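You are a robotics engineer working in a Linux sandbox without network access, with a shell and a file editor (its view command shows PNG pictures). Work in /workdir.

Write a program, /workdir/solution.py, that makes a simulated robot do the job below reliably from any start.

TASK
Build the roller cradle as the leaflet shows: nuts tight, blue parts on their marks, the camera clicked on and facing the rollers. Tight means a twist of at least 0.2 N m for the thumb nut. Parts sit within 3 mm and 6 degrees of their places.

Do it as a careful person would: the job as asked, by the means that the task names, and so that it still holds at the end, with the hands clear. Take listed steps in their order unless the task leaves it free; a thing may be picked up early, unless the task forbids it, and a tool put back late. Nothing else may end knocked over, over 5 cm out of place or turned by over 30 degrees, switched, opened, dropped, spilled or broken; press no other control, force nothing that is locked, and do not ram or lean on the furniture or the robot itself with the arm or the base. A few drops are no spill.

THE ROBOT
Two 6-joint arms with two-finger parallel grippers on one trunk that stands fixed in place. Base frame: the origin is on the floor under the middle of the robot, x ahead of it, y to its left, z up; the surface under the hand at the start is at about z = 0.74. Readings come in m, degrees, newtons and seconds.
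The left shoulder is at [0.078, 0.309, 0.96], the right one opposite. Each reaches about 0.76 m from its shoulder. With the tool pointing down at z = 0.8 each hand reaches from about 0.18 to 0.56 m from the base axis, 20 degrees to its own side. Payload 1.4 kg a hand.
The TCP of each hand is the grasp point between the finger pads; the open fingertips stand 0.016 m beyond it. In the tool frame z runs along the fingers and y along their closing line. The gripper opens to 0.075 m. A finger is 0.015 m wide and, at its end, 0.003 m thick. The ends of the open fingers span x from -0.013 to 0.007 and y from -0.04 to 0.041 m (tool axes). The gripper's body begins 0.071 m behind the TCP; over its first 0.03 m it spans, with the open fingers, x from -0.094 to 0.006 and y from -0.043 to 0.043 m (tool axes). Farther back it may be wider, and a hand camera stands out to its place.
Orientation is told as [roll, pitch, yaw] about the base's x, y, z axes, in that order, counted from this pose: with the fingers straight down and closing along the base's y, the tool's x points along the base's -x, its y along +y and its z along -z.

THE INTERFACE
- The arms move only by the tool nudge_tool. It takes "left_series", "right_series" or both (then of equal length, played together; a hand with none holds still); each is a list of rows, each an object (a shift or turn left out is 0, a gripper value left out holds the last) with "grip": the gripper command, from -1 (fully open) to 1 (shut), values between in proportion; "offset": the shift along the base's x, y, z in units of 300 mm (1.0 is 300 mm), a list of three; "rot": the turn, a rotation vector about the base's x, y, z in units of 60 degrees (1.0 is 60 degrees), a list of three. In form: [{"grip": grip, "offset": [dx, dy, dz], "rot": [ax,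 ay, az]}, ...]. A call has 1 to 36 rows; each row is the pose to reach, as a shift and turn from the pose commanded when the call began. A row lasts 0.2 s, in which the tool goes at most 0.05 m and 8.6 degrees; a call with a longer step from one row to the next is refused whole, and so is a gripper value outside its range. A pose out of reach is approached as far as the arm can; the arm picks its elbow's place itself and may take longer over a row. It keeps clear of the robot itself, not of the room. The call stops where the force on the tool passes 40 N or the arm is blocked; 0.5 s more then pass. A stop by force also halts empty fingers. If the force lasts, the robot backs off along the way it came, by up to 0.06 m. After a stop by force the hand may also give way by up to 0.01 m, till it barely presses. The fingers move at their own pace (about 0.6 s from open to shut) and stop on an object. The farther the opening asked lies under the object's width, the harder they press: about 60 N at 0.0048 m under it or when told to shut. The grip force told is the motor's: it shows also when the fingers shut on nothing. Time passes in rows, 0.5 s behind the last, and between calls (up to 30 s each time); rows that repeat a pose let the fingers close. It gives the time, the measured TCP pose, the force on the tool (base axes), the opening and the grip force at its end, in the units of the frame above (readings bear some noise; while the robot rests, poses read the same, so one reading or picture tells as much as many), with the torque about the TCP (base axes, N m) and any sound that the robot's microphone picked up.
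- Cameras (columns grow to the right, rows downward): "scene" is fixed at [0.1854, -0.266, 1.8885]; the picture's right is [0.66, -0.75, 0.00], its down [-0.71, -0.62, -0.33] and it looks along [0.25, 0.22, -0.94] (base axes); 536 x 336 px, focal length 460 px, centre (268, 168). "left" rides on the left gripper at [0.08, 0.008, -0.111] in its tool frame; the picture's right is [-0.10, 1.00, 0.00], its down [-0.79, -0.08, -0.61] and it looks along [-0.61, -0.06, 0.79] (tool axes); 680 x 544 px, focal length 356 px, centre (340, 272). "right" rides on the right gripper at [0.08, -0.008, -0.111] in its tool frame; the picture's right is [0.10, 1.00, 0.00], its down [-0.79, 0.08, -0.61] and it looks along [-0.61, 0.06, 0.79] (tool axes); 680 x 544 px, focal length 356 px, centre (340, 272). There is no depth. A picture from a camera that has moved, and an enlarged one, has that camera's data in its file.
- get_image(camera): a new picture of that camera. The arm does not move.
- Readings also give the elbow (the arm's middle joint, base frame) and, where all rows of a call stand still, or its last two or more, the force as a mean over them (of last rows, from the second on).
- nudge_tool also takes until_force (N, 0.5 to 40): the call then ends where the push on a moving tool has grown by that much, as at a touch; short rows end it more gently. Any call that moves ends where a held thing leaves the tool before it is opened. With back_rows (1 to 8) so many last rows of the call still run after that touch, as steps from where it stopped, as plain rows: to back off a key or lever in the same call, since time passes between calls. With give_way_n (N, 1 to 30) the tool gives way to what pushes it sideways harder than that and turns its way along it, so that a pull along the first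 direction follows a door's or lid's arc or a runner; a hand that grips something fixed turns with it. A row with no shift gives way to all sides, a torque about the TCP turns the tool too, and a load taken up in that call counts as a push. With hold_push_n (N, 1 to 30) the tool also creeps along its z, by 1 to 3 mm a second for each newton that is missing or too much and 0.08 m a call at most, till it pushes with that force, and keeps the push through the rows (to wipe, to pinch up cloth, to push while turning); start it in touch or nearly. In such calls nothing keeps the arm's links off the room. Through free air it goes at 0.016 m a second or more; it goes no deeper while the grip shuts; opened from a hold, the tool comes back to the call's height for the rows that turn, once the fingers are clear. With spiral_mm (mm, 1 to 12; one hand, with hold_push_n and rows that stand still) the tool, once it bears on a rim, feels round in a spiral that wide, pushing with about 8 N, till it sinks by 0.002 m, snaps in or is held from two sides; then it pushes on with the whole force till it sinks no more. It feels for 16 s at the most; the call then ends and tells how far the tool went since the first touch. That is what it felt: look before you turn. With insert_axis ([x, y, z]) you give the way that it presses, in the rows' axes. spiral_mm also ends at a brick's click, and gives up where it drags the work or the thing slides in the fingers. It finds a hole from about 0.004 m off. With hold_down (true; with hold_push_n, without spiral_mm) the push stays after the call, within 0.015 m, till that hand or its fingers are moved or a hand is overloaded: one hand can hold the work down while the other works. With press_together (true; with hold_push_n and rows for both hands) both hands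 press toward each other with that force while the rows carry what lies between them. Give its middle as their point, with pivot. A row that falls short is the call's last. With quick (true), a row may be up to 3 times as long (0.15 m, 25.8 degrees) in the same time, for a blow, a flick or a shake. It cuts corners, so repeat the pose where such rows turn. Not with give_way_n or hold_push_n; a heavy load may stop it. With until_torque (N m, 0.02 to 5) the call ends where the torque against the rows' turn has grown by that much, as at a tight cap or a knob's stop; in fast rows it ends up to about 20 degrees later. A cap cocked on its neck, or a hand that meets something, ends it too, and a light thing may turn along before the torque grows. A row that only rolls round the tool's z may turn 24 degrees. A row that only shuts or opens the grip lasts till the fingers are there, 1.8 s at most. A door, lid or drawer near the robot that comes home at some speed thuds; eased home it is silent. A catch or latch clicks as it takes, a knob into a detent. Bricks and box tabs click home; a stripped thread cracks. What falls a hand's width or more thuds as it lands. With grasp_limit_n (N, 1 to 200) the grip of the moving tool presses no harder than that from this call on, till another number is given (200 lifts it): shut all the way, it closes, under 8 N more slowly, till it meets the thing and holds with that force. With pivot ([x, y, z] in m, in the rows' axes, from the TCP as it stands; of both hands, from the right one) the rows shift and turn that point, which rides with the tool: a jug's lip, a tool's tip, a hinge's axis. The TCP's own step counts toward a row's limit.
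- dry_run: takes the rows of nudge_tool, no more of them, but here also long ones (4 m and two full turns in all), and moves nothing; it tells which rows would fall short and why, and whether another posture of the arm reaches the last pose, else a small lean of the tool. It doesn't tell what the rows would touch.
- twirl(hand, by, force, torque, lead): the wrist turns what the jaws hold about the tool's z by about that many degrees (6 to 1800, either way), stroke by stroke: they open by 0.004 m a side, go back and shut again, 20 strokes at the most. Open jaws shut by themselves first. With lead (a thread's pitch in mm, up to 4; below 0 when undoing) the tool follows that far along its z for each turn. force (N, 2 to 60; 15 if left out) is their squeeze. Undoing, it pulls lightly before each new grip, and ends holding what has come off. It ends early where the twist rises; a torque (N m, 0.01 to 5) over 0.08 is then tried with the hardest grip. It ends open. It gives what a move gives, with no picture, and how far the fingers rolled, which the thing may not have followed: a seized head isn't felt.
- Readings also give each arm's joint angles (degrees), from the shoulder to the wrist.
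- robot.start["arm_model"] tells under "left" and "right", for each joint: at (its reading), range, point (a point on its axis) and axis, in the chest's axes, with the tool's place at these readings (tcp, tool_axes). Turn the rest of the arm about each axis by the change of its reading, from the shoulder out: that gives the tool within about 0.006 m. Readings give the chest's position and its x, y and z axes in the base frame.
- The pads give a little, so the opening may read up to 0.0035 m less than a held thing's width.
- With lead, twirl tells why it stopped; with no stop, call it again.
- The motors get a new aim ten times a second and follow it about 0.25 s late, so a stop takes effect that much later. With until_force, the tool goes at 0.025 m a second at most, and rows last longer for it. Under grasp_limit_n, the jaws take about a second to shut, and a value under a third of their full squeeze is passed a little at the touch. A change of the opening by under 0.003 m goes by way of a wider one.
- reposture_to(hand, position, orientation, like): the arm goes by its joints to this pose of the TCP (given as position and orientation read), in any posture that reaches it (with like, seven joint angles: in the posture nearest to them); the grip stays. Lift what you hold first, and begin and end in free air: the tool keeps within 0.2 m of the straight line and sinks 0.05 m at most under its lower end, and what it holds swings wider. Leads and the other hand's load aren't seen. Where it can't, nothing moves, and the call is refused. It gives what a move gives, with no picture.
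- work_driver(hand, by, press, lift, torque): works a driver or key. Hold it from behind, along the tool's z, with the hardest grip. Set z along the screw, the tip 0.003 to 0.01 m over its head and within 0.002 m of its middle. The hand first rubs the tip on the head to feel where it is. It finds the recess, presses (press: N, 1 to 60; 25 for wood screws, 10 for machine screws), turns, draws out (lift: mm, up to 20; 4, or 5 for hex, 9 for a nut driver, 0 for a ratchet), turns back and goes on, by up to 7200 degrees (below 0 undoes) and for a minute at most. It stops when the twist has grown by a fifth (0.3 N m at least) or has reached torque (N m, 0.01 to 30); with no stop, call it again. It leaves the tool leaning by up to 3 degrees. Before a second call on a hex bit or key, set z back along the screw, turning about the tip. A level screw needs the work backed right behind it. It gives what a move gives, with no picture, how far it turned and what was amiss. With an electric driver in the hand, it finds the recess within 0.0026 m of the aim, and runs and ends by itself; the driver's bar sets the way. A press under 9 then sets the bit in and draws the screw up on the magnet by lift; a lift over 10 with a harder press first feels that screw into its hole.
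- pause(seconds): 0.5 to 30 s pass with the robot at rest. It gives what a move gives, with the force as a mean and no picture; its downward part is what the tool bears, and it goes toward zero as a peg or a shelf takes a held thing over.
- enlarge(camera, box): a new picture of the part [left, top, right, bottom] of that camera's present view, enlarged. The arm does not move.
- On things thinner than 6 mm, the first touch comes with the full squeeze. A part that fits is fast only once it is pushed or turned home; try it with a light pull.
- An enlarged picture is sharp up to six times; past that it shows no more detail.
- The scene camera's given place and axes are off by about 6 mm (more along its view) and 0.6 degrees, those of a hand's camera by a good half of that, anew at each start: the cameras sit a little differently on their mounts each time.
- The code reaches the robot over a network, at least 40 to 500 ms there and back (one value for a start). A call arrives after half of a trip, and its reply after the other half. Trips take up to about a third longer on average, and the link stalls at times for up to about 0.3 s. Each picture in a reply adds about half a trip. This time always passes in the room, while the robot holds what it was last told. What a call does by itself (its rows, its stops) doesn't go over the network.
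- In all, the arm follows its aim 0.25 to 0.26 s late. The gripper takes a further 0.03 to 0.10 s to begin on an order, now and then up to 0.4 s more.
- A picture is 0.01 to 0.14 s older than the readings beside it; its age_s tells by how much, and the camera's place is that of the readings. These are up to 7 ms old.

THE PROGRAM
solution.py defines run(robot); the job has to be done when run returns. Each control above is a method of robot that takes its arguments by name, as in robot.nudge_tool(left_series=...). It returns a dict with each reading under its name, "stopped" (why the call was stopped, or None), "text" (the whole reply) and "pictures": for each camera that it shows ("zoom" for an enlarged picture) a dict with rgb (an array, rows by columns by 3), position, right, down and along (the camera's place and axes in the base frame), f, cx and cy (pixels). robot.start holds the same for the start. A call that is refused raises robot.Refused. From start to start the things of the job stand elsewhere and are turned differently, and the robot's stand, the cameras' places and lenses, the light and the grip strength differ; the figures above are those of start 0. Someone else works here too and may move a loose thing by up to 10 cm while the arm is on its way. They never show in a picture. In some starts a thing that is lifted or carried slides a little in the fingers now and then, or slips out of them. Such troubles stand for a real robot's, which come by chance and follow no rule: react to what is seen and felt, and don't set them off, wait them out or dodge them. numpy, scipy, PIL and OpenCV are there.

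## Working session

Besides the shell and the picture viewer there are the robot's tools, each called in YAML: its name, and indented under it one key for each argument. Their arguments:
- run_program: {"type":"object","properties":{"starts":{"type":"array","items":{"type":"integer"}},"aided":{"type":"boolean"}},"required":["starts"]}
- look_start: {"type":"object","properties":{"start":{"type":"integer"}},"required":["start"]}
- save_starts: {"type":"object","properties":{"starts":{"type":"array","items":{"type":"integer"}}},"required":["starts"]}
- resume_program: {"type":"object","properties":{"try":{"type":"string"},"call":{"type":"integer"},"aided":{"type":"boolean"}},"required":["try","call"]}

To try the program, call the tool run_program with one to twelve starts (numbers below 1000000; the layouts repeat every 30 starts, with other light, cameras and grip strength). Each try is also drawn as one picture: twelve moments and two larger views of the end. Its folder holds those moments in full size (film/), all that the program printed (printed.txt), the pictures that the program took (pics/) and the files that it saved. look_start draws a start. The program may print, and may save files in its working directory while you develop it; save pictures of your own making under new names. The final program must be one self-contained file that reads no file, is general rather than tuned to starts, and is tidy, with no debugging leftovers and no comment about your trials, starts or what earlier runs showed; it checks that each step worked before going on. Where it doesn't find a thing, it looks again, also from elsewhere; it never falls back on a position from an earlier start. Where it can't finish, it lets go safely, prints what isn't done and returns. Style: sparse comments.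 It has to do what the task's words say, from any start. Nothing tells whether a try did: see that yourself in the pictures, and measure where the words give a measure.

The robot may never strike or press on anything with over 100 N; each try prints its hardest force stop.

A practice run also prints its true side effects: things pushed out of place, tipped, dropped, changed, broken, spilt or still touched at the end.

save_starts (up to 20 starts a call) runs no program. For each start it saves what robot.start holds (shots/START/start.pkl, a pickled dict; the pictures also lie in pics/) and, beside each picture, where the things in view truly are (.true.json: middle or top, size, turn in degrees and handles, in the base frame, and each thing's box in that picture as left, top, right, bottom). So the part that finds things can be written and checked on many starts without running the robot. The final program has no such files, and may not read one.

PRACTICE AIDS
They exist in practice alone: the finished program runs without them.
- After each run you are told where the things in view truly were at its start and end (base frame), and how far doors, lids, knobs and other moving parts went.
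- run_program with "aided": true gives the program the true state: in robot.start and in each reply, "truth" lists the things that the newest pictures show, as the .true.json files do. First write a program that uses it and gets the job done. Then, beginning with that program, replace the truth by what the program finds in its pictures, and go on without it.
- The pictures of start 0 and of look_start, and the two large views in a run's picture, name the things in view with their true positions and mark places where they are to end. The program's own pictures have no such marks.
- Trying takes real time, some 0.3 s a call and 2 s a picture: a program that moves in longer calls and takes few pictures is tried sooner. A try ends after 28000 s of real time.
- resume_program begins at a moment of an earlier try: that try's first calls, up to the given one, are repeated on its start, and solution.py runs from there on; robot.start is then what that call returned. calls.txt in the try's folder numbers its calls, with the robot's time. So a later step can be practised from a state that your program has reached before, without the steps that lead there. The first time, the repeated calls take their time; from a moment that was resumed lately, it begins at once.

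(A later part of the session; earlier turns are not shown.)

```bash
cd /workdir && cat src/g_things.py src/j_arm.py dev.py
```

```text
# ---------------------------------------------------------------- the kinds of things and the leaflet's plan

PAD, TIP = np.array([-2, 0, 8]) * MM, np.array([2, 0, 11.5]) * MM
OPEN = 75 * MM
THREAD, LEAD = 7.2 * MM, 1.25 * MM / (2 * math.pi)
LIGHT_GRIP, WIDE_GRIP = 24.2 * MM, 39 * MM
TIGHT = 0.45  # N m at the motors; their friction takes about 0.1 of it
DOWN = np.diag([-1.0, 1, -1])


class Kind:
    """pinches: (middle of the pads, closing axis, width, cost); the shape repeats `turns` times about z, `rolls` about x."""

    def __init__(self, name, shape, count=1, turns=1, rolls=1, pinches=()):
        self.name, self.shape, self.count, self.pinches = name, shape, count, pinches
        self.colour = shape.solids[0].colour
        self.twins = np.array([turned(standing(0, 0, 0, 2 * math.pi * i / turns), EX * 2 * math.pi * k / rolls, shape.centre)
                               for i in range(turns) for k in range(rolls)])
        self.weight = sum(s.hull.volume * (20e3 if s.colour == METAL else 10e3) for s in shape.solids)
        self.looks, self.reliefs = {}, {}

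    @cached_property
    def rests(self):
        """Poses in which it lies still on a level floor, the upright one first."""
        solids, corners, hull = self.shape.solids, self.shape.corners, self.shape.outer.hull
        middle = np.average([s.centre for s in solids], 0, [s.hull.volume for s in solids])
        found = []
        for down in [-EZ] + list(hull.equations[:, :3]) * bool(self.pinches):
            axis = np.cross(down, -EZ)
            R = rot((unit(axis) if norm(axis) > 1e-6 else EX) * math.acos(np.clip(-down[2], -1, 1)))
            tipped = unit(circle(-EZ, 2, 0.1)) @ R
            steady = ((corners - middle) @ tipped.T).max(0).min() > ((corners - middle) @ down).max() - 0.02 * MM
            if not found or steady and all((self.twins[:, :3, :3] @ down @ -T[2, :3]).max() < 0.93 for T in found):
                found.append(pose(np.append(-(R @ self.shape.centre)[:2], (corners @ down).max()), R))
        return found

    @cached_property
    def grasps(self):
        """Tool poses in the thing's frame, with their widths and costs."""
        found = []
        for middle, axis, width, cost in self.pinches:
            round_about = len(self.twins) > 4 and norm(self.twins[1][:3, :3] @ axis - axis) < 1e-6
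            for y, pad in itertools.product((axis, -axis), (PAD, TIP)):
                z = -EZ if abs(y[2]) < 0.5 else EX
                for lean in range(-40, 61, 10) if round_about else [*range(-180, 180, 5), -58, -53, 53, 58]:
                    R = rot(y * -lean * DEG) @ np.array([np.cross(y, z), y, z]).T
                    found.append((pose(np.array(middle) * MM - R @ pad, R), width * MM, cost + 1.5 * (pad is TIP)))
        found = [g for g in found if self.shape.distance(apply(g[0], finger_points(g[1]))).min() > -0.4 * MM]
        return [np.array(c) for c in zip(*found)]

    def repeats(self, rest):
        return (self.twins[:, :3, :3] @ rest[2, :3] @ rest[2, :3] > 0.999).sum()

    def relief(self, T):
        """The thing's own relief as it lies, and the transform from the base frame into that relief."""
        level = T[:3, 0] if abs(T[2, 0]) < 0.7 else T[:3, 1]
        centred = inv(standing(T[0, 3], T[1, 3], T[2, 3] - 1, heading(level)))
        key = tuple(np.round(T[2, :3] * 30))
        if key not in self.reliefs:
            self.reliefs[key] = Relief([(self.shape, centred @ T)])
        return self.reliefs[key], centred

    def nearest_twin(self, T, like):
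        twins = T @ self.twins
        return twins[np.argmax((twins[:, :3, :3] * like[:3, :3]).sum((1, 2)))]

    def look(self, way):
        """Edges and skin that are seen from about this direction of the thing's frame."""
        key = tuple(np.round(unit(way) * 5).astype(int))
        if key not in self.looks:
            shape, eye = self.shape, self.shape.centre + unit(way) * 8 * self.shape.radius
            i, outline = shape.facing(np.eye(4), eye)
            weight = shape.length[i] * np.where(outline | (shape.kind[i] == Shape.HOLE), 1, 0.3)
            i = i[np.searchsorted(np.cumsum(weight), (np.arange(140) + 0.5) / 140 * weight.sum())]
            i = i[~shape.hides(np.eye(4), eye, shape.points[i] + unit(shape.n1[i] + shape.n2[i]) * 0.1 * MM)]
            self.looks[key] = (shape.points[i], shape.tangents[i], *shape.skin_in_sight(np.eye(4), eye))
        return self.looks[key]


def cloud(solids, step):
    return np.vstack([np.vstack([s.corners, s.skin(step * MM)[0]]) for s in solids])


FINGERTIP = cloud(FINGERS[1].solids[:1], 4)


def finger_points(gap, points=FINGERTIP):
    return np.vstack([(points + EY * gap / 2) * (1, s, 1) for s in (-1, 1)])


PLATE = Kind('plate', plate_shape(), turns=2)
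LEAFLET = Kind('leaflet', leaflet_shape())
BOARD = Kind('board', board_shape(), turns=4)
RACK = Kind('rack', rack_shape(), turns=2)
SLOTS = [pose((0, y * MM, 30.3 * MM)) for y in (-75, -25, 25, 75)]
FULL_RACK = Kind('rack', Shape(RACK.shape.solids + [lathe(T[:3, 3] / MM, 0, [(-7, 18), (7, 18)], RED) for T in SLOTS], step=4), turns=2)
BRACKET = Kind('bracket', bracket_shape(), 4, pinches=[
    ((0, -17.95, 27), EY, 4.1, 0), ((0, -17.95, 24), EX, 50, 0.6), ((0, -17.95, 33), EX, 50, 2),
    ((-19, -17.95, 34), EY, 4.1, 4), ((19, -17.95, 34), EY, 4.1, 4)])
NUT = Kind('thumb nut', nut_shape(), 4, 24, pinches=[((0, 0, 46), EY, 26.2, 0), ((0, 0, 24), EY, 13.9, 2)])
RAIL = Kind('rail', rail_shape(), 1, 2, 4, [((x, 0, 12), EY, 20, (x / 30) ** 2) for x in range(-60, 61, 20)])
SADDLE = Kind('saddle', saddle_shape(), 2, 2, pinches=[
    ((0, 0, 38), EX, 25, 0), ((0, 0, 11), EY, 36, 2), ((0, 28, 40), EX, 25, 4), ((10.5, 0, 42), EY, 70, 5)])
ROLLER = Kind('roller', roller_shape(), 4, 2, 24, [((0, 0, 17.5), EX, 15, 0.3), ((0, 0, 3), EY, 36, 0)])
STOP = Kind('end stop', stop_shape(), pinches=[
    ((-5, 0, 78), EY, 35.7, 0), ((-2.7, 0, 83), EX, 18.2, 0), ((-5, 0, 50), EY, 35.7, 0.5), ((-5, 0, 45), EX, 13.6, 1)])
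POST = Kind('camera post', post_shape(), 1, 2, pinches=[
    ((0, 0, z), axis, 17.8, (72 - z) / 50) for axis in (EX, EY) for z in (72, 48)])
CAMERA = Kind('camera', camera_shape(), pinches=[((0, 0, 16), EY, 43.5, 0), ((4.5, 0, 16), EX, 34.7, 0.6)])
PARTS = [RAIL, SADDLE, STOP, POST, ROLLER, CAMERA, NUT, BRACKET]


class Thing:
    """doubt: how far (mm) it may be from T; level: it lies plainly on its floor; built: it is in its place."""

    def __init__(self, kind, T, doubt=7.0, score=1.0):
        self.kind, self.shape, self.T, self.doubt, self.score = kind, kind.shape, T, doubt, score
        self.level, self.built = True, False

    @property
    def centre(self):
        return apply(self.T, self.shape.centre)

    @property
    def body(self):
        return self.shape, self.T


class Place:
    """Where a part belongs (mm, degrees) on its base, and how far above that its holes or slots begin to engage."""

    def __init__(self, kind, x, y, z, yaw, entries, base=None):
        self.kind, self.base, self.thing = kind, base, None
        self.local, self.entries = standing(x * MM, y * MM, z * MM, yaw * DEG), np.array(entries) * MM

    def mark(self, plate):
        return (self.base.mark(plate) if self.base else plate.T) @ self.local

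    def goal(self, plate):
        """The place on its base as that truly stands."""
        base = self.base
        return base.kind.nearest_twin(base.thing.T, base.mark(plate)) @ self.local if base else self.mark(plate)


def leaflet_steps():
    corners = [(a, b) for b in (1, -1) for a in (-1, 1)]
    saddles = [Place(SADDLE, x, 0, 0.5, 0, [19.5]) for x in (-42, 42)]
    post = Place(POST, 138, 0, 0.5, 0, [19.5])
    return [[Place(BRACKET, a * 95, b * 30.4, 0, 90 - 90 * b, [17, 9]) for a, b in corners],
            [Place(NUT, a * 108, b * 36.4, 4.1, 0, [13]) for a, b in corners],
            [Place(RAIL, 0, 0, 0, 0, [40, 13])],
            saddles,
            [Place(ROLLER, 0, b * 23.1, 48.4, 0, [23.4, 8], saddle) for saddle in saddles for b in (1, -1)],
            [Place(STOP, -138, 0, 0.5, 0, [19.5]), post],
            [Place(CAMERA, 0, 0, 88, 180, [8], post)]]


# ---------------------------------------------------------------- moving a soft arm

STIFFNESS = np.array([80, 80, 80, 10, 10, 10])
FRICTION = np.array([0.2, 0.65, 0.6, 0.33, 0.4, 0.45]) * DEG
PACE = np.array([2.5, 3, 5, 5.5, 5.5, 22]) * DEG
LOOKOUT = np.array([35, -15, 95, 80, 0, 0]) * DEG
JOINT_SETS = np.array(list(itertools.product((0, 1), repeat=6))[1:])


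class Trouble(Exception):
    """A step did not go as planned."""


def orientation_of(T):
    R = T[:3, :3] @ DOWN
    return [math.degrees(a) for a in (math.atan2(R[2, 1], R[2, 2]), -math.asin(R[2, 0]), math.atan2(R[1, 0], R[0, 0]))]


def row_length(A, B):
    return (np.linalg.norm(difference(A, B).reshape(2, 3), axis=1) / (0.047, 8.1 * DEG)).max()


class Arm:
    def __init__(self, robot, side):
        self.robot, self.side, self.sign = robot, side, 1 if side == 'left' else -1
        self.home = np.array([75 * self.sign, -8, 100, 80, 0, 30 * self.sign]) * DEG
        self.q = self.read(robot.start)
        self.aim, self.play_side, self.opening = self.q, np.zeros(6), OPEN
        self.first_view = View(robot.start['pictures'][side])
        self.cal = Calibration(side, inv(forward(side, self.q)[0]) @ self.first_view.T)
        self.kicks = np.array([FRICTION, FRICTION]) * 1.1
        self.held, self.hold, self.width, self.clicked = None, None, 0, False
        self.anchor()

    def read(self, reply):
        """Takes in the readings and gives the joint angles that agree best with them."""
        side, s = self.side, self.sign
        self.gap = reply[side + '_finger_gap']
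        a, (roll, pitch, yaw) = reply[side + '_joint angles'], np.array(reply[side + '_orientation']) * DEG
        q = np.array([-s * a[0], a[1], a[3], a[4], s * (a[5] - 90), -s * a[6]]) * DEG
        T = pose(reply[side + '_position'], rot(EZ * yaw) @ rot(EY * pitch) @ rot(EX * roll) @ DOWN)
        J = jacobian(side, q) / UNITS[:, None]
        return q + np.linalg.solve(J.T @ J + np.eye(6) * 2 / DEG ** 2, J.T @ (difference(T, forward(side, q)[0]) / UNITS))

    def note(self, reply):
        q = self.read(reply)
        self.play_side = np.clip(self.play_side + (q - self.q) / (0.2 * DEG), -1, 1)
        self.cal.forget(1 - 0.97 * math.exp(-norm(q - self.q) / (40 * DEG)))
        self.q, self.clicked = q, self.clicked or 'snap' in reply['text'] or 'click' in reply['text']

    def anchor(self):
        """Makes the commanded pose the present one, so that it is known again."""
        T = forward(self.side, self.q)[0]
        self.aim = self.q
        try:
            self.note(self.robot.reposture_to(hand=self.side, position=T[:3, 3].tolist(), orientation=orientation_of(T)))
        except self.robot.Refused:
            pass

    @property
    def state(self):
        return self.q, self.play_side, self.aim - self.q

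    @property
    def tool(self):
        return self.cal.tool(*self.state)

    @property
    def parked(self):
        return np.abs(self.q - self.home).max() < 3 * DEG

    @property
    def carried(self):
        return self.tool @ self.hold

    @property
    def holding(self):
        return self.gap > max(self.width - 6 * MM, 2 * MM)

    @property
    def grasps(self):
        return inv(self.hold)[None], np.array([self.width]), np.zeros(1)

    def bodies(self):
        return arm_bodies(self.side, self.q + self.cal.x[Calibration.ZERO], self.gap)

    def send(self, aims, opening=None, **options):
        """Commands the joint angles row by row; gives the reason if the robot stopped short."""
        self.opening = self.opening if opening is None else float(np.clip(opening, 0, OPEN))
        path, todo = [(self.aim, forward(self.side, self.aim)[0])], [np.clip(q, *LIMITS.T) for q in aims][::-1]
        while todo:
            T = forward(self.side, todo[-1])[0]
            excess = row_length(T, path[-1][1]) / (3 if options.get('quick') else 1)
            if excess > 1:
                todo.append(path[-1][0] + (todo[-1] - path[-1][0]) / math.ceil(excess * 1.05))
            else:
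                path.append((todo.pop(), T))
        for k in range(1, len(path), 36):
            steps = [difference(T, path[k - 1][1]) for _, T in path[k:k + 36]]
            rows = [{'offset': (d[:3] / 0.3).tolist(), 'rot': (d[3:] / (60 * DEG)).tolist(), 'grip': 1 - 2 * self.opening / OPEN}
                    for d in steps]
            reply = self.robot.nudge_tool(**{self.side + '_series': rows}, **options)
            self.note(reply)
            self.aim = path[k + len(rows) - 1][0]
            stopped = reply['stopped'] or 'out of reach' * ('out of reach' in reply['text'])
            if stopped:
                self.aim = self.q
                if 'now the measured one' not in reply['text']:
                    self.anchor()
                return stopped

    def move(self, aims, opening=None, **options):
        stopped = self.send(aims, opening, **options)
        if stopped:
            raise Trouble(stopped)

    def grip(self, opening, **options):
        self.send([self.aim], opening, **options)

    def pushing(self, q, force, point=PAD, torque=(0, 0, 0)):
        """The aim at which the arm, standing at q, presses with this force through a point of the tool's frame."""
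        J = lever(forward(self.side, q)[0][:3, :3] @ point) @ jacobian(self.side, q)
        return q + J.T @ np.append(force, torque) / STIFFNESS

    def twist(self, point):
        """The clockwise torque that the motors put on an upright axis through the point."""
        J = lever(point - self.tool[:3, 3]) @ jacobian(self.side, self.q)
        return -np.linalg.solve(J.T, STIFFNESS * (self.aim - self.q))[5]

    def resting(self, q):
        return self.pushing(q, EZ * self.held.kind.weight, apply(self.hold, self.held.shape.centre)) if self.held else q

    def led(self, path):
        """Aims that lead the joints along the path against their friction."""
        steps = np.diff([self.q] + list(path), axis=0)
        return [self.resting(q) + FRICTION * np.clip(d * len(path) / (0.4 * DEG), -1, 1) for q, d in zip(path, steps)]

    def eased(self, a, b):
        """Rows from one set of joint angles to another that begin and end slowly."""
        poses = [forward(self.side, q)[0] for q in np.linspace(a, b, 7)]
        rows = np.arange(int(6.3 * max(row_length(*pair) for pair in zip(poses, poses[1:]))) + 3) + 0.5
        speeds = np.minimum(np.minimum(rows, rows[::-1]), 2)
        return a + np.outer(np.cumsum(speeds) / speeds.sum(), b - a)

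    def glide(self, path, opening=None):
        aims = self.led(path)
        self.move(aims + [aims[-1], self.resting(path[-1])], opening)

    def joints(self, T):
        if self.cal.room(T)[1] < 0:
            raise Trouble('a place is out of reach')
        return self.cal.joints(T)

    def line(self, T, step=12, start=None):
        start = self.tool if start is None else start
        way = difference(T, start)
        n = int(np.abs(way / UNITS * (1, 1, 1, 2, 2, 2)).max() / step) + 1
        return [self.joints(moved(start, way * (k + 1) / n)) for k in range(n)]

    def above(self, T, height):
        """Joint angles with the tool that far over T; the shoulder lifts it where a straight lift is out of reach."""
        straight = next((h for h in np.linspace(height, 0, 9) if self.cal.room(shifted(T, EZ * h))[0][2] > 28 * DEG
                         and self.cal.room(shifted(T, EZ * h))[1] > 2 * DEG), 0)
        q = self.joints(shifted(T, EZ * straight))
        q[1] -= (height - straight) / norm((T[:3, 3] - ARM_BASE[self.side])[:2])
        return q

    def rise(self, height, opening=None, step=12):
        T, n = self.tool, int(height / (step * MM)) + 1
        self.glide([self.above(T, height * (k + 1) / n) for k in range(n)], opening)

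    def miss(self, T, point, allowed):
        """The error at a point of the tool's frame and how the joints change it, in units of what is allowed."""
        tool = self.tool
        scale = lever(tool[:3, :3] @ point) / (np.array(allowed) * UNITS)[:, None]
        return scale @ difference(T, tool), scale @ jacobian(self.side, self.q)

    def settle(self, T, allowed=(0.8, 0.8, 1, 1, 1, 1), point=PAD, tries=8):
        """Taps single joints over their friction till the tool is within so many mm and degrees of T."""
        for k in range(tries):
            miss, J = self.miss(T, point, allowed)
            if np.abs(miss).max() < 1 + 0.1 * k:
                return True
            if k == 4 and np.abs(miss).max() > 3:
                self.anchor()
            Js = J * JOINT_SETS[:, None]
            steps = np.linalg.solve(Js.transpose(0, 2, 1) @ Js + np.eye(6) / (3 * DEG) ** 2, (miss @ Js)[..., None])[..., 0]
            step = steps[np.argmin(((steps @ J.T - miss) ** 2).sum(1) + ((Js * 0.025 * DEG) ** 2).sum((1, 2)))]
            if np.abs(step).max() > 0.9 * DEG:
                self.glide([self.q + step])
                continue
            before, which = self.q, ((step > 0).astype(int), range(6))
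            rest = self.resting(before + step)
            self.move([rest + np.sign(step) * self.kicks[which] + 0.5 * step, rest])
            self.kicks[which] += 0.7 * np.clip(np.sign(step) * (before + step - self.q), -0.15 * DEG, 0.2 * DEG)
            self.kicks = np.clip(self.kicks, 0.4 * FRICTION, 2.2 * FRICTION)
        return np.abs(self.miss(T, point, allowed)[0]).max() < 2

    def picture(self, point=None, zoom=1):
        if zoom > 1:
            view = copy.copy(self.first_view)
            view.T = self.tool @ self.cal.mount
            size = np.array(view.rgb.shape[1::-1])
            corner = np.clip(view.project(point) - size / zoom / 2, 0, size - size / zoom).astype(int)
            box = corner.tolist() + (corner + size / zoom).astype(int).tolist()
            view = View(self.robot.enlarge(camera=self.side, box=box)['pictures']['zoom'])
        else:
            view = View(self.robot.get_image(camera=self.side)['pictures'][self.side])
        view.T = self.tool @ self.cal.mount
        return view
# dev harness: logging, overlays, checkpoints
import sys, os, io, time, pickle, traceback, functools
os.environ['OPENBLAS_NUM_THREADS']='1'
import lib
from lib import *
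cv2.setNumThreads(1)
S=type('S',(),{})(); S.n=0; S.t=0; S.pic=0; S.depth=0; S.job=None; S.f=None; S.truth=None; S.ck=0
def log(*a):
    if S.f is None: S.f=open('log.txt','a',buffering=1)
    print('%4d %6.1f %s'%(S.n,S.t,' '*S.depth)+' '.join(str(x) for x in a),file=S.f)
def f1(v,n=1): return '['+' '.join('%.*f'%(n,x) for x in np.ravel(v))+']'
class Rob:
    def __init__(s,r): s.r=r; s.start=r.start; s.Refused=r.Refused
    def __getattr__(s,name):
        f=getattr(s.r,name)
        def g(**k):
            S.n+=1
            try: r=f(**k)
            except s.Refused as e: log('REFUSED',name,e); raise
            S.t=r.get('t',S.t) or S.t; S.last=r
            if r.get('truth'): S.truth=r['truth']
            if name in('get_image','enlarge'): S.pic+=1
            else:
                h=k.get('hand') or ('left' if 'left_series' in k else 'right')
                x=[l for l in r['text'].replace('\n','. ').split('. ') if any(w in l.lower() for w in('sound','heard','click','thud','crack','reach'))]
                log('.',name[:5],h[0],len(k.get(h+'_series',())),f1(np.array(r[h+'_position'])*1e3),'F',f1(r[h+'_force'],0),'Tz %.2f'%r[h+'_ft_torque'][2],'gap %.1f %.0fN'%(r[h+'_finger_gap']*1e3,r[h+'_gripper_force']),'STOP '+r['stopped'] if r['stopped'] else '',*x)
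            return r
        return g
def show(x):
    if isinstance(x,Thing): return '<%s %s>'%(x.kind.name,f1(x.centre*1e3,0))
    if isinstance(x,Place): return '<at %s %s>'%(x.kind.name,f1(x.local[:2,3]*1e3,0))
    if isinstance(x,Arm): return x.side
    if isinstance(x,Carry): return '<carry %s %.1f w%.0f o%.0f lean %.0f to %s>'%(x.arm.side,x.cost,x.width*1e3,x.opening*1e3,lean_of(x.start@x.grasp)/DEG,f1(x.end[:3,3]*1e3,0))
    if isinstance(x,(float,np.floating)): return '%.4g'%x
    if isinstance(x,(bool,np.bool_,int,str)): return str(x)
    if isinstance(x,(tuple,list)) and x and isinstance(x[0],(Thing,Carry,Place)): return show(x[0])
    return ''
def trace(o,*names):
    for n in names:
        if not hasattr(o,n): continue
        def mk(f,n):
            def g(*a,**k):
                log('>',n,*[s for s in map(show,a) if s]); S.depth+=1; c=time.process_time()
                try: r=f(*a,**k)
                except Trouble as e:
                    if not hasattr(e,'told'): e.told=1; log('TROUBLE',e); S.troubles.append('%d %s'%(S.n,str(e)[:40]))
                    if len(S.troubles)>S.limit: raise Enough()
                    raise
                finally: S.depth-=1
                c=time.process_time()-c
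                if show(r) or c>3: log('<',n,show(r),'cpu %.0f'%c if c>3 else '')
                return r
            return g
        setattr(o,n,mk(getattr(o,n),n))
KINDS=PARTS+[PLATE,LEAFLET,BOARD,RACK,FULL_RACK]
def nm(s): return next((k.name.split()[-1] for k in KINDS if k.shape is s),'?')
_bf=lib.best_fit
def bf(view,bodies,freedoms,blockers,*a,**k):
    fit=_bf(view,bodies,freedoms,blockers,*a,**k); n=nm(bodies[0][0])
    os.makedirs('o',exist_ok=True); cv2.imwrite('o/%04d_%s.jpg'%(S.n,n),draw(fit)[...,::-1],[cv2.IMWRITE_JPEG_QUALITY,90])
    c=pose(bodies[0][0].centre) if n!='plate' else inv(bodies[0][1])@view.T@pose(EZ*.15)
    log('fit',n,'sup %.2f seen %d'%(fit.support[0],fit.seen[0]),'d',f1(difference(fit.poses()[0]@c,bodies[0][1]@c)/UNITS),'x2 %.0f'%(fit.x@fit.x))
    return fit
lib.best_fit=bf
_st=Arm.settle
def st(self,T,allowed=(0.8,0.8,1,1,1,1),point=PAD,*a,**k):
    n=S.n; m0=self.miss(T,point,np.ones(6))[0]; r=_st(self,T,allowed,point,*a,**k); log('settle',S.n-n,f1(m0),'->',f1(self.miss(T,point,np.ones(6))[0]),'' if r else 'FAIL'); return r
Arm.settle=st
_pic=Arm.picture
def pic(self,*a,**k):
    v=_pic(self,*a,**k); os.makedirs('s',exist_ok=True)
    with open('s/%04d.pkl'%S.n,'wb') as f:
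        w=S.job.world; b,t=w.bare,w.table; w.bare,w.table=np.packbits(b),np.packbits(t)
        Pk(f).dump((S.job,self.side,v.T,v.f,v.c,cv2.imencode('.jpg',v.rgb,[cv2.IMWRITE_JPEG_QUALITY,97,cv2.IMWRITE_JPEG_SAMPLING_FACTOR,0x111111])[1])); w.bare,w.table=b,t
    return v
Arm.picture=pic
class Pk(pickle.Pickler):
    def persistent_id(s,o):
        if isinstance(o,Rob): return 'r'
        if isinstance(o,Kind): return 'k%d'%KINDS.index(o)
        if isinstance(o,Shape): return 's%d'%[k.shape for k in KINDS].index(o)
def load(path,robot=None):
    class U(pickle.Unpickler):
        def persistent_load(s,p): return robot if p=='r' else KINDS[int(p[1:])] if p[0]=='k' else KINDS[int(p[1:])].shape
    return U(open(path,'rb')).load()
def snap(run,n):
    job,side,T,f,c,jpg=load(glob.glob('/workdir/runs/%s/s/%04d.pkl'%(run,n))[0]); v=View.__new__(View); v.T,v.f,v.c,v.rgb=T,f,c,cv2.imdecode(jpg,1)
    w=job.world; w.bare,w.table=[np.unpackbits(x).reshape(GRID.shape[:2]) for x in (w.bare,w.table)]
    return job,job.arms[side=='right'],v
def checkpoint(extra=None):
    with open('ck%04d.pkl'%S.n,'wb') as f: Pk(f).dump((S.job,extra))
    log('CHECKPOINT',S.n)
trace(Job,'survey','calibrate','choose','pick','bring','align','press','let_go','seat','build','travel','set_down','recover','screw','stroke','tighten','search','inspect','click','clear','fetch','insert','insert_rail','overview','scan_at','obstacle','true_up')
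trace(Arm,'twist')
trace(lib,'plan_carry')
class Enough(BaseException): pass
S.limit=6; S.troubles=[]
def full(job,x=None,upto=9):
    if job.plate is None: job.survey(); log('world',*['%s%.0f/%.0f'%(show(t),t.score*100,t.doubt) for t in job.world.things],'lack',[k.name for k in job.world.lacking(KINDS[:-1])]); checkpoint()
    for step in job.steps[:upto]:
        for i,p in enumerate(step):
            if not p.thing: job.build(step[i:]); log('BUILT',show(p),f1(difference(inv(job.plate.T)@p.thing.T,inv(job.plate.T)@p.kind.nearest_twin(p.goal(job.plate),p.thing.T))/UNITS)); checkpoint()
            for o in job.places:
                for _ in range(3):
                    if o.thing and job.astray(o): log('ASTRAY',show(o),f1((inv(o.mark(job.plate))@o.thing.T)[:3,3]*1e3)); job.true_up(o); log('NOW',f1((inv(o.mark(job.plate))@o.thing.T)[:3,3]*1e3))
    for a in job.arms: job.park(a)
    print('DONE',end=' ')
def main(robot,fn,ck=None):
    r=Rob(robot); t0=time.time()
    try:
        if ck: S.job,extra=load(glob.glob('/workdir/runs/'+ck)[0],r); S.n=int(ck[-8:-4])
        else:
            S.job,extra=Job(r),None
            for a in S.job.arms: a.first_view.rgb=np.zeros(a.first_view.rgb.shape[:2]+(0,),np.uint8)
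        fn(S.job,extra)
    except (Exception,Enough): log(traceback.format_exc()); print(traceback.format_exc()[-100:].strip())
    print(S.troubles,end=' ')
    print('calls',S.n,'pics',S.pic,'t %.0f real %.0f cpu %.0f'%(S.t,time.time()-t0,time.process_time()))
```

```bash
cd /workdir && cat src/h_find.py src/i_body.py src/d_parts.py; cat lib.py lg.sh ed.py
```

```text
# ---------------------------------------------------------------- finding things

CELL = 2.5 * MM
GRID = np.stack(np.meshgrid(np.arange(0.1, 1.0, CELL), np.arange(-0.8, 0.8, CELL), TABLE_Z, indexing='ij'), -1)[:, :, 0]
FLAT = np.array([1, 1, 0])


def cell_of(points):
    index = np.clip(np.round((np.asarray(points)[..., :2] - GRID[0, 0, :2]) / CELL), 0, np.array(GRID.shape[:2]) - 1).astype(int)
    return index[..., 0], index[..., 1]


def loose_freedom(shape, T, doubt, level=True):
    turn = min(doubt * MM / shape.radius / DEG, 12)
    upright = (0.7, 0.4) if level else (min(doubt, 5), min(turn, 6))
    return freedom(apply(T, shape.centre), np.array([doubt, doubt, upright[0]]), np.array([upright[1], upright[1], turn]))


def colour_match(view, shape, T, blockers):
    """How well the picture has the thing's materials, and how much of the thing is in sight."""
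    points, colours = shape.skin_in_sight(T, view.T[:3, 3])
    points = apply(T, points)
    seen = view.shows(points)
    for other, place in blockers:
        seen[seen] = ~other.hides(place, view.T[:3, 3], points[seen])
    if seen.sum() < 5:
        return 0.0, 0.0
    found = likeness(sample(view.colours[..., :3], view.project(points[seen])), sample(view.colours[..., 3:], view.project(points[seen])))
    match = found[np.arange(seen.sum()), colours[seen]]
    main = colours[seen] == shape.solids[0].colour
    return float(min(match.mean(), match[main].mean() if main.any() else 1)), float(seen.mean())


def bare_at(view, thing):
    points = apply(thing.T, thing.shape.skin[0])
    return (sample(view.colours[..., WOOD], view.project(points)) * view.shows(points)).mean() > 0.8


def likeness(*layers):
    """Bare metal mirrors the table and the plate."""
    colours = np.concatenate(layers, -1)
    colours[..., METAL] = np.maximum(colours[..., METAL], 0.75 * (1 - colours[..., BLUE] - colours[..., RED]) - 0.3 * colours[..., BLACK])
    return colours


class World:
    """What is known of the table and the things on it."""

    def __init__(self):
        self.things = []
        self.bare = np.zeros(GRID.shape[:2], np.uint8)
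        self.table = np.ones(GRID.shape[:2], np.uint8)
        self.unchecked = np.ones(GRID.shape[:2], np.float32)

    def all(self, kind):
        return [t for t in self.things if t.kind is kind]

    def lacking(self, kinds):
        return [k for k in kinds if len(self.all(k)) < k.count]

    def bodies(self, *but):
        return [t.body for t in self.things if t not in but]

    def floor(self, point):
        under = np.array([point[0], point[1], TABLE_Z + 6 * MM])
        raised = any(t.shape.solids[0].distance(apply(inv(t.T), under)) < 0 for t in self.all(PLATE) + self.all(BOARD))
        return PLATE_TOP if raised else TABLE_Z

    def settled(self, thing):
        """The thing's pose, put flat on its floor if it lies loose and level."""
        kind, centre = thing.kind, thing.centre
        if thing.built or not thing.level or kind is PLATE:
            return thing.T
        floor = self.floor(centre) if kind.pinches else TABLE_Z
        if kind is ROLLER and any(RACK.shape.outer.distance(apply(inv(t.T), centre)) < 0.004 for t in self.all(RACK)):
            floor += SLOTS[0][2, 3] - ROLLER.rests[0][2, 3]
        twins = thing.T @ kind.twins
        rest = max(kind.rests, key=lambda r: (twins[:, 2, :3] @ r[2, :3]).max())
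        twin = twins[np.argmax(twins[:, 2, :3] @ rest[2, :3])]
        return kind.nearest_twin(standing(*centre[:2], floor, heading((twin @ inv(rest))[:, 0])) @ rest, thing.T)

    def note_table(self, view):
        wood = (sample(view.colours[..., WOOD], view.project(GRID)) > 0.5) & view.shows(GRID)
        self.bare |= cv2.morphologyEx(wood.astype(np.uint8), cv2.MORPH_OPEN, np.ones((3, 3)))
        labels = cv2.connectedComponents(cv2.morphologyEx(self.bare, cv2.MORPH_OPEN, np.ones((15, 15))))[1]
        middle = (np.abs(GRID[..., :2] - (0.55, 0)) < (0.2, 0.45)).all(-1)
        wide = np.isin(labels, labels[middle & (labels > 0)])
        if wide.any():
            self.table = cv2.fillConvexPoly(np.zeros_like(self.bare), cv2.convexHull(cv2.findNonZero(wide.astype(np.uint8))), 1)


def paint(image, view, shape, T, margin, value):
    for solid in shape.solids:
        corners = apply(T, solid.corners + margin * np.sign(solid.corners - solid.centre))
        if ((corners - view.T[:3, 3]) @ view.T[:3, 2]).min() > 0.005:
            cv2.fillConvexPoly(image, cv2.convexHull(view.project(corners).astype(np.int32)), value)


class Finder:
    """Searches one picture for things that the world still lacks."""
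    SIZE, SLIDE = 120, 22
    GOOD, FAIR = 0.72, 0.55

    def __init__(self, world, view, robot):
        self.world, self.view, self.robot = world, view, robot
        self.unexplained = np.ones(view.rgb.shape[:2], np.float32)
        world.note_table(view)
        for body in robot + world.bodies(*world.all(BOARD)):
            self.explain(*body)

    def explain(self, shape, T):
        paint(self.unexplained, self.view, shape, T, 2 * MM, 0)

    def blobs(self, colour, size, height):
        """How much each place of the table stands out as an unexplained patch of this material."""
        grid = GRID + EZ * height
        patch = sample(self.view.colours[..., colour] * self.unexplained, self.view.project(grid)) * self.view.shows(grid)
        inner, outer = (cv2.blur(patch, (int(k * size / CELL) | 1,) * 2) for k in (1, 5))
        behind = cell_of(self.view.at_height(self.view.project(grid), TABLE_Z))
        return cv2.blur(inner - outer, (5, 5)) * self.world.table * (self.world.table[behind] if colour == METAL else 1)

    def guesses(self, kind, rests, seed, yaws=None):
        """The likeliest poses near the seed, by sliding each look of the thing over the picture."""
        reach = max(kind.shape.radius, 0.035) * 2.1
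        view = self.view.cut(seed, reach, self.SIZE)
        maps = np.concatenate([1 / (1 + (edge_maps(view.tones) / 1.5) ** 2), likeness(view.colours).transpose(2, 0, 1)])
        maps = np.pad(maps, [(0, 0)] + [(self.SLIDE, self.SLIDE)] * 2)
        windows = np.lib.stride_tricks.sliding_window_view(maps, (2 * self.SLIDE + 1,) * 2, (1, 2))
        pixel, floor, found = view.project(seed), self.world.floor(seed), []

        def vote(layers, uv):
            u, v = np.clip(np.round(uv), 0, self.SIZE - 1).astype(int).T
            return windows[layers, v, u].mean(0)

        for rest in rests:
            height = floor + apply(rest, kind.shape.centre)[2]
            place = view.at_height(pixel, height)
            for yaw in np.arange(0, 360 / kind.repeats(rest) - 1, 10 if reach < 0.15 else 6) * DEG if yaws is None else yaws:
                T = standing(*place[:2], floor, yaw) @ rest
                points, tangents, skin, colours = kind.look((view.T[:3, 3] - place) @ T[:3, :3])
                uv = view.project(apply(T, points))
                along = view.project(apply(T, points + tangents * MM)) - uv
                layers = np.round(np.arctan2(along[:, 0], -along[:, 1]) / math.pi * 8).astype(int) % 8
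                score = vote(layers, uv) * vote(8 + colours, view.project(apply(T, skin)))
                v, u = np.unravel_index(score.argmax(), score.shape)
                middle = view.at_height(pixel + (u - self.SLIDE, v - self.SLIDE), height)
                found.append((float(score[v, u]), shifted(T, middle - place), rest, yaw))
        return sorted(found, key=lambda f: -f[0])

    def judge(self, kind, T):
        view, shape = self.view, kind.shape
        middle, low = apply(T, shape.centre), apply(T, shape.corners)[:, 2].min()
        if kind.pinches:
            T = shifted(T, view.at_height(view.project(middle), middle[2] - low + self.world.floor(middle)) - middle)
        blockers = self.robot + [t.body for t in self.world.things if t.kind not in (PLATE, BOARD)]
        fit = Fit(view, [(shape, T)], [(loose_freedom(shape, T, 0.05 * shape.radius / MM), [0])], blockers)
        T = (fit.search(4, 300) if shape.radius > 0.07 else fit).refine((5, 3, 2, 2)).poses()[0]
        if kind is RAIL:
            T = self.slid(T)
        match, share = colour_match(view, shape, T, blockers)
        inside = apply(T, shape.skin[0])
        clash = any((s.distance(apply(inv(P), inside)) < -2 * MM).mean() > 0.1 for s, P in self.world.bodies())
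        if clash or share < 0.55 or not self.world.table[cell_of(apply(T, shape.centre))]:
            return Thing(kind, T, score=0)
        return Thing(kind, T, score=fit.support[0] * ramp(match, 0.3, 0.72) - min(1.5 * self.leftover(kind, T), 0.2))

    def slid(self, T):
        """The rail's pose, moved along its length to where most of it is."""
        steps = np.arange(-350, 351)
        line = apply(T, RAIL.shape.centre + np.outer(steps, EX) * MM) + EZ * 10 * MM
        metal = sample(self.view.colours[..., METAL] * self.unexplained, self.view.project(line))
        sums = np.convolve(np.where(self.view.shows(line), metal, 0.5), np.ones(311), 'same')
        return T @ pose(EX * steps[sums.argmax()] * MM)

    def leftover(self, kind, T):
        """The share of the thing's surroundings that has its colour and belongs to nothing else."""
        ring = np.zeros(self.unexplained.shape, np.uint8)
        paint(ring, self.view, kind.shape, T, 7 * MM, 1)
        paint(ring, self.view, kind.shape, T, 2 * MM, 0)
        ring = np.nonzero(ring)
        return float((self.view.colours[..., kind.colour][ring] * self.unexplained[ring]).sum() / (len(ring[0]) + 1))

    def best_near(self, kinds, seed, toppled):
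        found = [(f, kind) for kind in kinds for f in self.guesses(kind, kind.rests[1:] if toppled else kind.rests[:1], seed)]
        found.sort(key=lambda f: -f[0][0])
        tried, things = [], []
        for (score, T, rest, yaw), kind in found:
            if len(tried) == 4 or score < max(0.25, 0.75 * found[0][0][0]):
                break
            if not any(rest is r and abs(wrap(yaw - y)) < 25 * DEG for r, y in tried):
                tried.append((rest, yaw))
                T = self.guesses(kind, [rest], apply(T, kind.shape.centre), yaw + np.arange(-3, 4) * 3 * DEG)[0][1]
                things.append(self.judge(kind, T))
        return things

    def take(self, kinds, seed, least):
        things = self.best_near(kinds, seed, False)
        if max((t.score for t in things), default=0) < 0.75:
            for thing in self.best_near(kinds, seed, True):
                thing.score -= 0.05 if thing.kind is NUT else 0.15
                things.append(thing)
        best = max(things, key=lambda t: t.score, default=None)
        if best and best.score > least:
            self.world.things.append(best)
            if best.kind is not BOARD:
                self.explain(*best.body)
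            return best

    def find(self, kinds, size, height=0.025, least=FAIR, patience=5):
        spent = np.ones(GRID.shape[:2], np.float32)
        while patience and self.world.lacking(kinds):
            blobs = self.blobs(kinds[0].colour, size, height) * spent
            i, j = np.unravel_index(blobs.argmax(), blobs.shape)
            if blobs[i, j] < 0.15:
                break
            if not self.take(self.world.lacking(kinds), GRID[i, j] + EZ * height, least):
                cv2.circle(spent, (int(j), int(i)), int(max(size, 0.025) / CELL), 0, -1)
                patience -= 1

    def find_furniture(self):
        self.find([PLATE], 0.11, 0.012)
        self.find([LEAFLET], 0.2, 0.11, 0.45)
        self.find([BOARD], 0.08, 0.012, 0.4, 2)

    def find_parts(self, least=FAIR):
        world = self.world
        if world.lacking([RACK]):
            self.find([FULL_RACK], 0.05, least=0.45, patience=3)
            for full in world.all(FULL_RACK):
                world.things.remove(full)
                world.things += [Thing(RACK, full.T)] + [Thing(ROLLER, full.T @ slot) for slot in SLOTS]
        else:
            self.find([ROLLER], 0.015, 0.015, least)
        self.find([SADDLE, STOP, POST], 0.025, 0.04, least, 8)
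        self.find([RAIL], 0.02, 0.02, least, 8)
        self.find([CAMERA, NUT], 0.022, 0.03, least, 6)
        self.find([BRACKET], 0.025, 0.02, least, 8)

    def find_on_plate(self, least):
        """Black parts don't stand out there, so it is searched all over."""
        world = self.world
        for plate in world.all(PLATE):
            for x, y in itertools.product(range(-140, 141, 40), (-40, 0, 40)):
                seed = apply(plate.T, np.array([x, y, 26]) * MM)
                if world.lacking([NUT, CAMERA]) and self.view.shows(seed):
                    self.take(world.lacking([NUT, CAMERA]), seed, least)


# ---------------------------------------------------------------- the robot's body

HAND = Shape(PALM.solids + [lathe((-44, 0, 0), 2, [(-205, 30), (-110, 30)], BLACK, 8),
                            box((68, 101), (-23, 23), (-137, -105), BLACK), box((-16, 68), (-10, 10), (-128, -117), BLACK)], step=50)
LINK = Shape([lathe((0, 0, 0), 2, [(-45, 50), (300, 50)], BLACK, 8)], step=100)
KNUCKLE = Shape([box((-100, 45), (-50, 50), (-120, 35), BLACK)], step=100)
DECK = Shape([box((-100, 162), (-450, 450), (800, 860), BLACK)], step=500)


def finger_bodies(T, gap):
    return [(FINGERS[s], T @ pose(EY * s * gap / 2)) for s in (-1, 1)]


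def arm_bodies(side, q, gap):
    T, joints = forward(side, q)
    pitches = q[1], q[1] + q[2] - FORE_BEND, q[1:4].sum()
    links = [pose(p, rot(EZ * q[0]) @ rot(EY * a)) for p, a in zip(joints[[0, 1, 3]], pitches)]
    return list(zip((LINK, LINK, KNUCKLE), links)) + [(HAND, T)] + finger_bodies(T, gap)


class Relief:
    """The heights of things, seen from above."""

    def __init__(self, bodies):
        corners = np.vstack([apply(T, shape.corners) for shape, T in bodies] + [GRID[150, 320]] * (not bodies))[:, :2]
        self.low = corners.min(0) - 0.09
        self.heights = np.full(((corners.max(0) + 0.09 - self.low) / MM // 4 * 4).astype(int), TABLE_Z, np.float32)
        self.grown = {}
        for shape, T in bodies:
            for solid in shape.solids:
                self.add(solid, T)

    def add(self, solid, T):
        corners = (apply(T, solid.corners)[:, :2] - self.low) / MM
        (i, j), (k, m) = corners.min(0).astype(int), corners.max(0).astype(int) + 1
        normals = solid.planes[:, :3] @ T[:3, :3].T
        xy = (np.moveaxis(np.mgrid[i:k, j:m], 0, -1) + 0.5) * MM + self.low
        offsets = xy @ normals[:, :2].T + solid.planes[:, 3] - normals @ T[:3, 3]
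        up = normals[:, 2] > 0.05
        top = (-offsets[..., up] / normals[up, 2]).min(-1)
        inside = (offsets + top[..., None] * normals[:, 2]).max(-1) < 0.2 * MM
        self.heights[i:k, j:m] = np.maximum(self.heights[i:k, j:m], np.where(inside, top, 0))

    def under(self, points, margin):
        """The greatest height within `margin` mm of each point."""
        step = 1 if margin < 4 else 2 if margin < 14 else 4
        if margin not in self.grown:
            coarse = cv2.dilate(self.heights, np.ones((step, step)), anchor=(0, 0))[::step, ::step]
            disc = cv2.getStructuringElement(cv2.MORPH_ELLIPSE, (2 * int(margin / step) + 1,) * 2)
            self.grown[margin] = cv2.dilate(coarse, disc)
        grown = self.grown[margin]
        index = ((points[..., :2] - self.low) / (step * MM)).astype(int)
        return grown[index[..., 0].clip(0, grown.shape[0] - 1), index[..., 1].clip(0, grown.shape[1] - 1)]

    def spares(self, poses, points, margin, headroom=None):
        placed = points @ poses[:, :3, :3].transpose(0, 2, 1) + poses[:, None, :3, 3]
        return (placed[..., 2] - self.under(placed, margin)).min(1) > (margin if headroom is None else headroom) * MM

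    def admits(self, poses, gap, extra=0):
        """For which tool poses the hand keeps off everything, with `extra` mm to spare."""
        ok = np.ones(len(poses), bool)
        for points, margin, headroom in ((finger_points(gap), 1 + extra, 1.5 + max(extra - 5, 0)), (HAND_POINTS, 7 + extra, None),
                                         (finger_points(gap, FINGER_ROOT), 3 + extra, None), (WRIST_POINTS, 48 + extra, None)):
            ok[ok] = self.spares(poses[ok], points, margin, headroom)
        return ok


FINGER_ROOT = cloud(FINGERS[1].solids[1:], 11)
HAND_CORNERS = np.vstack([s.corners for s in HAND.solids[:3]])
HAND_POINTS = cloud(HAND.solids, 18)
WRIST_POINTS = np.array([(-44, 0, -170), (-44, 0, -240)]) * MM


SIGNS = list(itertools.product((-1, 1), repeat=2))
PLATE_TOP = TABLE_Z + 12 * MM


def plate_shape():
    solids = [soft_box((-171.9, 171.9), (-64.87, 64.87), (-12, -0.1), 1.8, BLACK)]
    for a, b in SIGNS:
        solids.append(lathe((a * 108, b * 36.4, 0), 2, [(0, 3.95), (14.5, 3.95), (17.0, 3.05)], METAL))
        solids.append(lathe((a * 82, b * 36.4, 0), 2, [(0, 3.9), (7.2, 3.9), (9.0, 3.05)], METAL))
    solids += [lathe((a * 159.8, 0, 0), 2, [(0, 3.9), (11.0, 3.9), (13.0, 2.5)], METAL) for a in (-1, 1)]
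    marks = [([(x + 11.83 * a, 43.81 * b, 0.28) for a, b in ((-1, -1), (1, -1), (1, 1), (-1, 1))], EZ)
             for x in (-138.12, -42.05, 42.05, 138.12)]
    return Shape(solids, lines=marks, step=4)


def bracket_shape():
    holes = [(circle((x, 6, 4.1), 2, 4.42), EZ) for x in (-13, 13)]
    holes += [(circle((x, y, 24), 1, 4.4), n) for x in (-13, 13) for y, n in ((-20, -EY), (-15.9, EY))]
    return Shape([box((-25, 25), (-20, 20), (0, 4.1), METAL), box((-25, 25), (-20, -15.9), (4.1, 40), METAL)], holes)


def nut_shape():
    return Shape([lathe((0, 0, 0), 2, [(39.0, 13.1), (52, 13.1)], BLACK, 28),
                  lathe((0, 0, 0), 2, [(5.4, 6.95), (39.0, 6.95)], METAL),
                  lathe((0, 0, 0), 2, [(0, 9.4), (3.25, 9.4), (5.4, 6.95)], METAL)])


def rail_shape():
    solids = [box((-155, 155), (a * 3.1, a * 10), (10 + b * 3.1, 10 + b * 10), METAL) for a, b in SIGNS]
    return Shape(solids + [box((-155, 155), (-5, 5), (5, 15), METAL, False)], step=4)


def foot(half, top):
    legs = [prism((-half, half), [(s * 18, 0), (s * 11.7, 0), (s * 10.45, 1.3), (s * 10.45, 19.5), (s * 18, 19.5)], BLUE)
            for s in (-1, 1)]
    return legs + [box((-half, half), (-18, 18), (19.5, top), BLUE)]


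def saddle_shape():
    solids = foot(12.5, 27.0) + [box((-12.5, 12.5), (-35, 35), (27.0, 29.4), BLUE)]
    for a in (-1, 1):
        xs = a * 8.5, a * 12.5
        solids.append(box(xs, (-35, 35), (29.4, 45.7), BLUE))
        for lo, hi in ((-35, -26.6), (-19.6, 19.6), (26.6, 35)):
            outline = [(lo, 45.7), (hi, 45.7), (lo, 51.8), (hi, 51.8), (lo + 1.3, 53.8), (hi - 1.3, 53.8)]
            solids.append(prism(xs, outline, BLUE))
    return Shape(solids)


def stop_shape():
    return Shape(foot(11.9, 26.3) + [soft_box((-11.85, 1.8), (-17.85, 17.85), (24, 100), 1.75, BLUE),
                                     lathe((0, 0, 82.1), 0, [(1.8, 15.0), (6.4, 15.0)], METAL, 28)])


def post_shape():
    tenon = [(a * x, b * y, z) for a, b in SIGNS for x, y, z in ((4.05, 6.05, 88), (4.05, 6.05, 94.4), (2.6, 4.6, 96))]
    return Shape(foot(11.9, 26.3) + [soft_box((-8.9, 8.9), (-8.9, 8.9), (24, 88), 1.35, BLUE), Solid(tenon, METAL)])


def camera_shape():
    return Shape([soft_box((-12.8, 12.8), (-21.75, 21.75), (0, 29.7), 2.9, BLACK),
                  lathe((0, 0, 16.9), 0, [(12.8, 9), (21.9, 9)], METAL)], [(circle((21.9, 0, 16.9), 0, 6.7), EX)])


def roller_shape():
    return Shape([lathe((0, 0, 0), 0, [(-7.5, 16.4), (-6.2, 18), (6.2, 18), (7.5, 16.4)], RED, 32),
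                  lathe((0, 0, 0), 0, [(-15.4, 2.7), (15.4, 2.7)], METAL, 12)],
                 [(circle((s * 7.5, 0, 0), 0, 10.7), s * EX) for s in (-1, 1)], step=2)


def rack_shape():
    return Shape([box((-30, 30), (-95.5, 95.5), (0, 7.5), BLACK)]
                 + [box((s * 8.5, s * 12.5), (-94, 94), (7.5, 35.3), BLACK) for s in (-1, 1)], step=4)


def board_shape():
    pegs = [lathe((a * 30, b * 30, 0), 2, [(12, 3.4), (23, 3.4)], PALE, 12) for a, b in SIGNS]
    return Shape([box((-52, 52), (-52, 52), (0, 12), PALE)] + pegs, step=4)


def leaflet_shape():
    return Shape([Solid([(x, y, z) for y in (-212, 212) for x, z in ((0, 0), (4, 0), (149, 258), (152, 256))], METAL)], step=10)


def finger_shape(s):
    def section(z, back, front, inner, outer):
        return [(x, s * y, z) for x in (back, front) for y in (inner, outer)]

    tip, knee = section(15.2, -6, 6.8, -0.1, 2.3), section(-10.7, -25.5, 7.7, -0.1, 5.8)
    shin, root = section(-35.7, -54, 7.8, 2.8, 15.6), section(-53, -95, 7, 3, 25) + section(-70, -95, 7, 3, 25)
    return Shape([Solid(tip + knee, BLACK, soft=True), Solid(knee + shin, BLACK, soft=True),
                  Solid(shin + root, BLACK, drawn=False)], step=1.5)


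FINGERS = {s: finger_shape(s) for s in (-1, 1)}
PALM = Shape([box((-96, 7), (-43, 43), (-110, -62), BLACK)])
import glob, pickle, json, os, sys, time
for _f in sorted(glob.glob('/workdir/src/*.py')):
    exec(compile(open(_f).read(), _f, 'exec'), globals())
np.set_printoptions(precision=4, suppress=True, linewidth=200)
def loadpic(png):
    d=json.load(open(png[:-4]+'.json')); d['rgb']=cv2.imread(png)[...,::-1].copy(); return d
def save(n,rgb): cv2.imwrite('/workdir/v/'+n+'.png', np.clip(rgb,0,255).astype(np.uint8)[...,::-1] if rgb.ndim==3 else np.clip(rgb,0,255).astype(np.uint8))
def ortho(v,T,xr,yr,s):
    """rectified picture of the xy plane of T; mm ranges; s px/mm"""
    xs=(xr[0]+(np.arange(int((xr[1]-xr[0])*s))+.5)/s)*MM; ys=(yr[1]-(np.arange(int((yr[1]-yr[0])*s))+.5)/s)*MM
    X,Y=np.meshgrid(xs,ys); uv=v.project(apply(T,np.stack([X,Y,0*X],-1))).astype(np.float32)
    return cv2.remap(v.rgb,uv[...,0],uv[...,1],cv2.INTER_CUBIC)
def grid(im,xr,yr,s,step=10):
    im=im.copy()
    for x in range(int(math.ceil(xr[0]/step))*step,int(xr[1])+1,step):
        for y in range(int(math.ceil(yr[0]/step))*step,int(yr[1])+1,step):
            cv2.drawMarker(im,(int((x-xr[0])*s),int((yr[1]-y)*s)),(0,255,0),0,5,1)
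        cv2.putText(im,str(x),(int((x-xr[0])*s)-10,10),0,.35,(0,255,255))
    for y in range(int(math.ceil(yr[0]/step))*step,int(yr[1])+1,step):
        cv2.putText(im,str(y),(0,int((yr[1]-y)*s)+3),0,.35,(0,255,255))
    return im
def draw(fit,sc=1,gain=1.3,crop=None):
    im=cv2.resize((fit.view.rgb*float(gain)).clip(0,255).astype(np.uint8),None,fx=sc,fy=sc,interpolation=cv2.INTER_CUBIC)
    if not hasattr(fit,'body'): fit.choose_edges()
    if len(fit.body):
        uv,_,_=fit.linearise(); tr=fit.last[3] if hasattr(fit,'last') and len(fit.last[3])==len(uv) else np.ones(len(uv))
        for p,t in zip(uv,tr):
            x,y=((p+.5)*sc).astype(int)
            if 0<=y<im.shape[0] and 0<=x<im.shape[1]: im[y:y+1+(sc>1.5),x:x+1+(sc>1.5)]=(0,255,0) if t>.5 else (255,0,255)
        if crop is not None and (fit.body==crop).any():
            u=uv[fit.body==crop]*sc; a=np.maximum(u.min(0)-25,0).astype(int); b=(u.max(0)+25).astype(int); im=im[a[1]:b[1],a[0]:b[0]]
    return im
def tile(ims,cols,size=None):
    if size: ims=[cv2.resize(i,None,fx=min(size[0]/i.shape[1],size[1]/i.shape[0]),fy=min(size[0]/i.shape[1],size[1]/i.shape[0]),interpolation=cv2.INTER_AREA) for i in ims]
    h=max(i.shape[0] for i in ims); w=max(i.shape[1] for i in ims)
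    M=np.zeros(((len(ims)+cols-1)//cols*h,cols*w,3),np.uint8)
    for k,i in enumerate(ims): M[k//cols*h:k//cols*h+i.shape[0],k%cols*w:k%cols*w+i.shape[1]]=i
    return M
def mosaic(i):
    v=View.__new__(View); v.__dict__=pickle.load(open(glob.glob(f'/workdir/runs/*_start{i}/mosaic.pkl')[0],'rb')); return v
def overlay(v,things,sc=1,text=True):
    im=cv2.resize(v.rgb,None,fx=sc,fy=sc,interpolation=cv2.INTER_AREA).copy()
    for t in things:
        i,_=t.shape.facing(t.T,v.T[:3,3]); p=apply(t.T,t.shape.points[i]+unit(t.shape.n1[i]+t.shape.n2[i])*1e-4); p=p[~t.shape.hides(t.T,v.T[:3,3],p)&v.shows(p,2)]
        u=((v.project(p)+.5)*sc).astype(int); im[u[:,1],u[:,0]]=(0,255,0)
        if text and len(u): cv2.putText(im,'%s %.2f'%(t.kind.name[:9],t.score),tuple(u.max(0).tolist()),0,.4,(0,255,255))
    return im
NAMES={'cradle bracket':BRACKET,'cradle rail':RAIL,'roller saddle':SADDLE,'roller':ROLLER,'end stop':STOP,'camera post':POST,'thumb nut':NUT,'camera':CAMERA}
def compare(w,i):
    from tr import truth
    out=[]
    for t in truth(i%30):
        k=NAMES[t['name']]; c=[x for x in w.all(k) if norm(x.centre-t['centre'])<.03]
        if not c: out.append('MISS %s %s'%(k.name,t['centre'])); continue
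        x=min(c,key=lambda x:norm(x.centre-t['centre'])); R=standing(0,0,0,t['yaw']*DEG+(k is CAMERA)*math.pi); a=norm(difference(k.nearest_twin(x.T,R),R)[3:])/DEG
        if a>12 and t['tilt']<20: out.append('YAW %s %d'%(k.name,a))
    return out
MOUNT={'left':pose([0.0805,0.0079,-0.1107],rot([-0.4967,-0.5463,1.6015])),'right':pose([0.0805,-0.0079,-0.1107],rot([-0.5339,-0.483,1.4154]))}
class Replay:
    """feeds saved scene pictures to Eyes.scene_view"""
    def __init__(s,run,k=0):
        fs=sorted(glob.glob('/workdir/runs/%s/pics/*.png'%run),key=lambda f:int(os.path.basename(f).split('_')[0])); i=[j for j,f in enumerate(fs) if 'scene' in f and '000_' not in f][k]; s.fs=iter(fs[i:])
    def get_image(s,camera): return {'pictures':{'scene':loadpic(next(s.fs))}}
    def enlarge(s,camera,box): return {'pictures':{'zoom':loadpic(next(s.fs))}}
def scene(run,k=0):
    e=Eyes.__new__(Eyes); e.robot=Replay(run,k); return e.scene_view()
#!/bin/bash
# lg.sh RUNGLOB FROM TO [all]
awk -v a=$2 -v b=$3 '$1+0>=a && $1+0<=b' /workdir/runs/$1/log.txt | grep -v "> travel\|> choose\|> obstacle\|> plan_carry\|CHECKP" | if [ -z "$4" ]; then grep -v " \. nudge.*N $\|fit plate sup 0.[89]"; else cat; fi | sed 's/  */ /g' | cut -c1-${W:-170}
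def sub(f,*pairs):
    f='/workdir/'+f; s=open(f).read()
    for a,b in zip(pairs[::2],pairs[1::2]):
        if isinstance(a,tuple):
            assert s.count(a[0])==1,(f,a[0],s.count(a[0])); i=s.index(a[0]); j=s.index(a[1],i+1) if a[1] else len(s); s=s[:i]+b+s[j:]
        else:
            assert s.count(a)==1,(f,a,s.count(a)); s=s.replace(a,b)
    open(f,'w').write(s)
```

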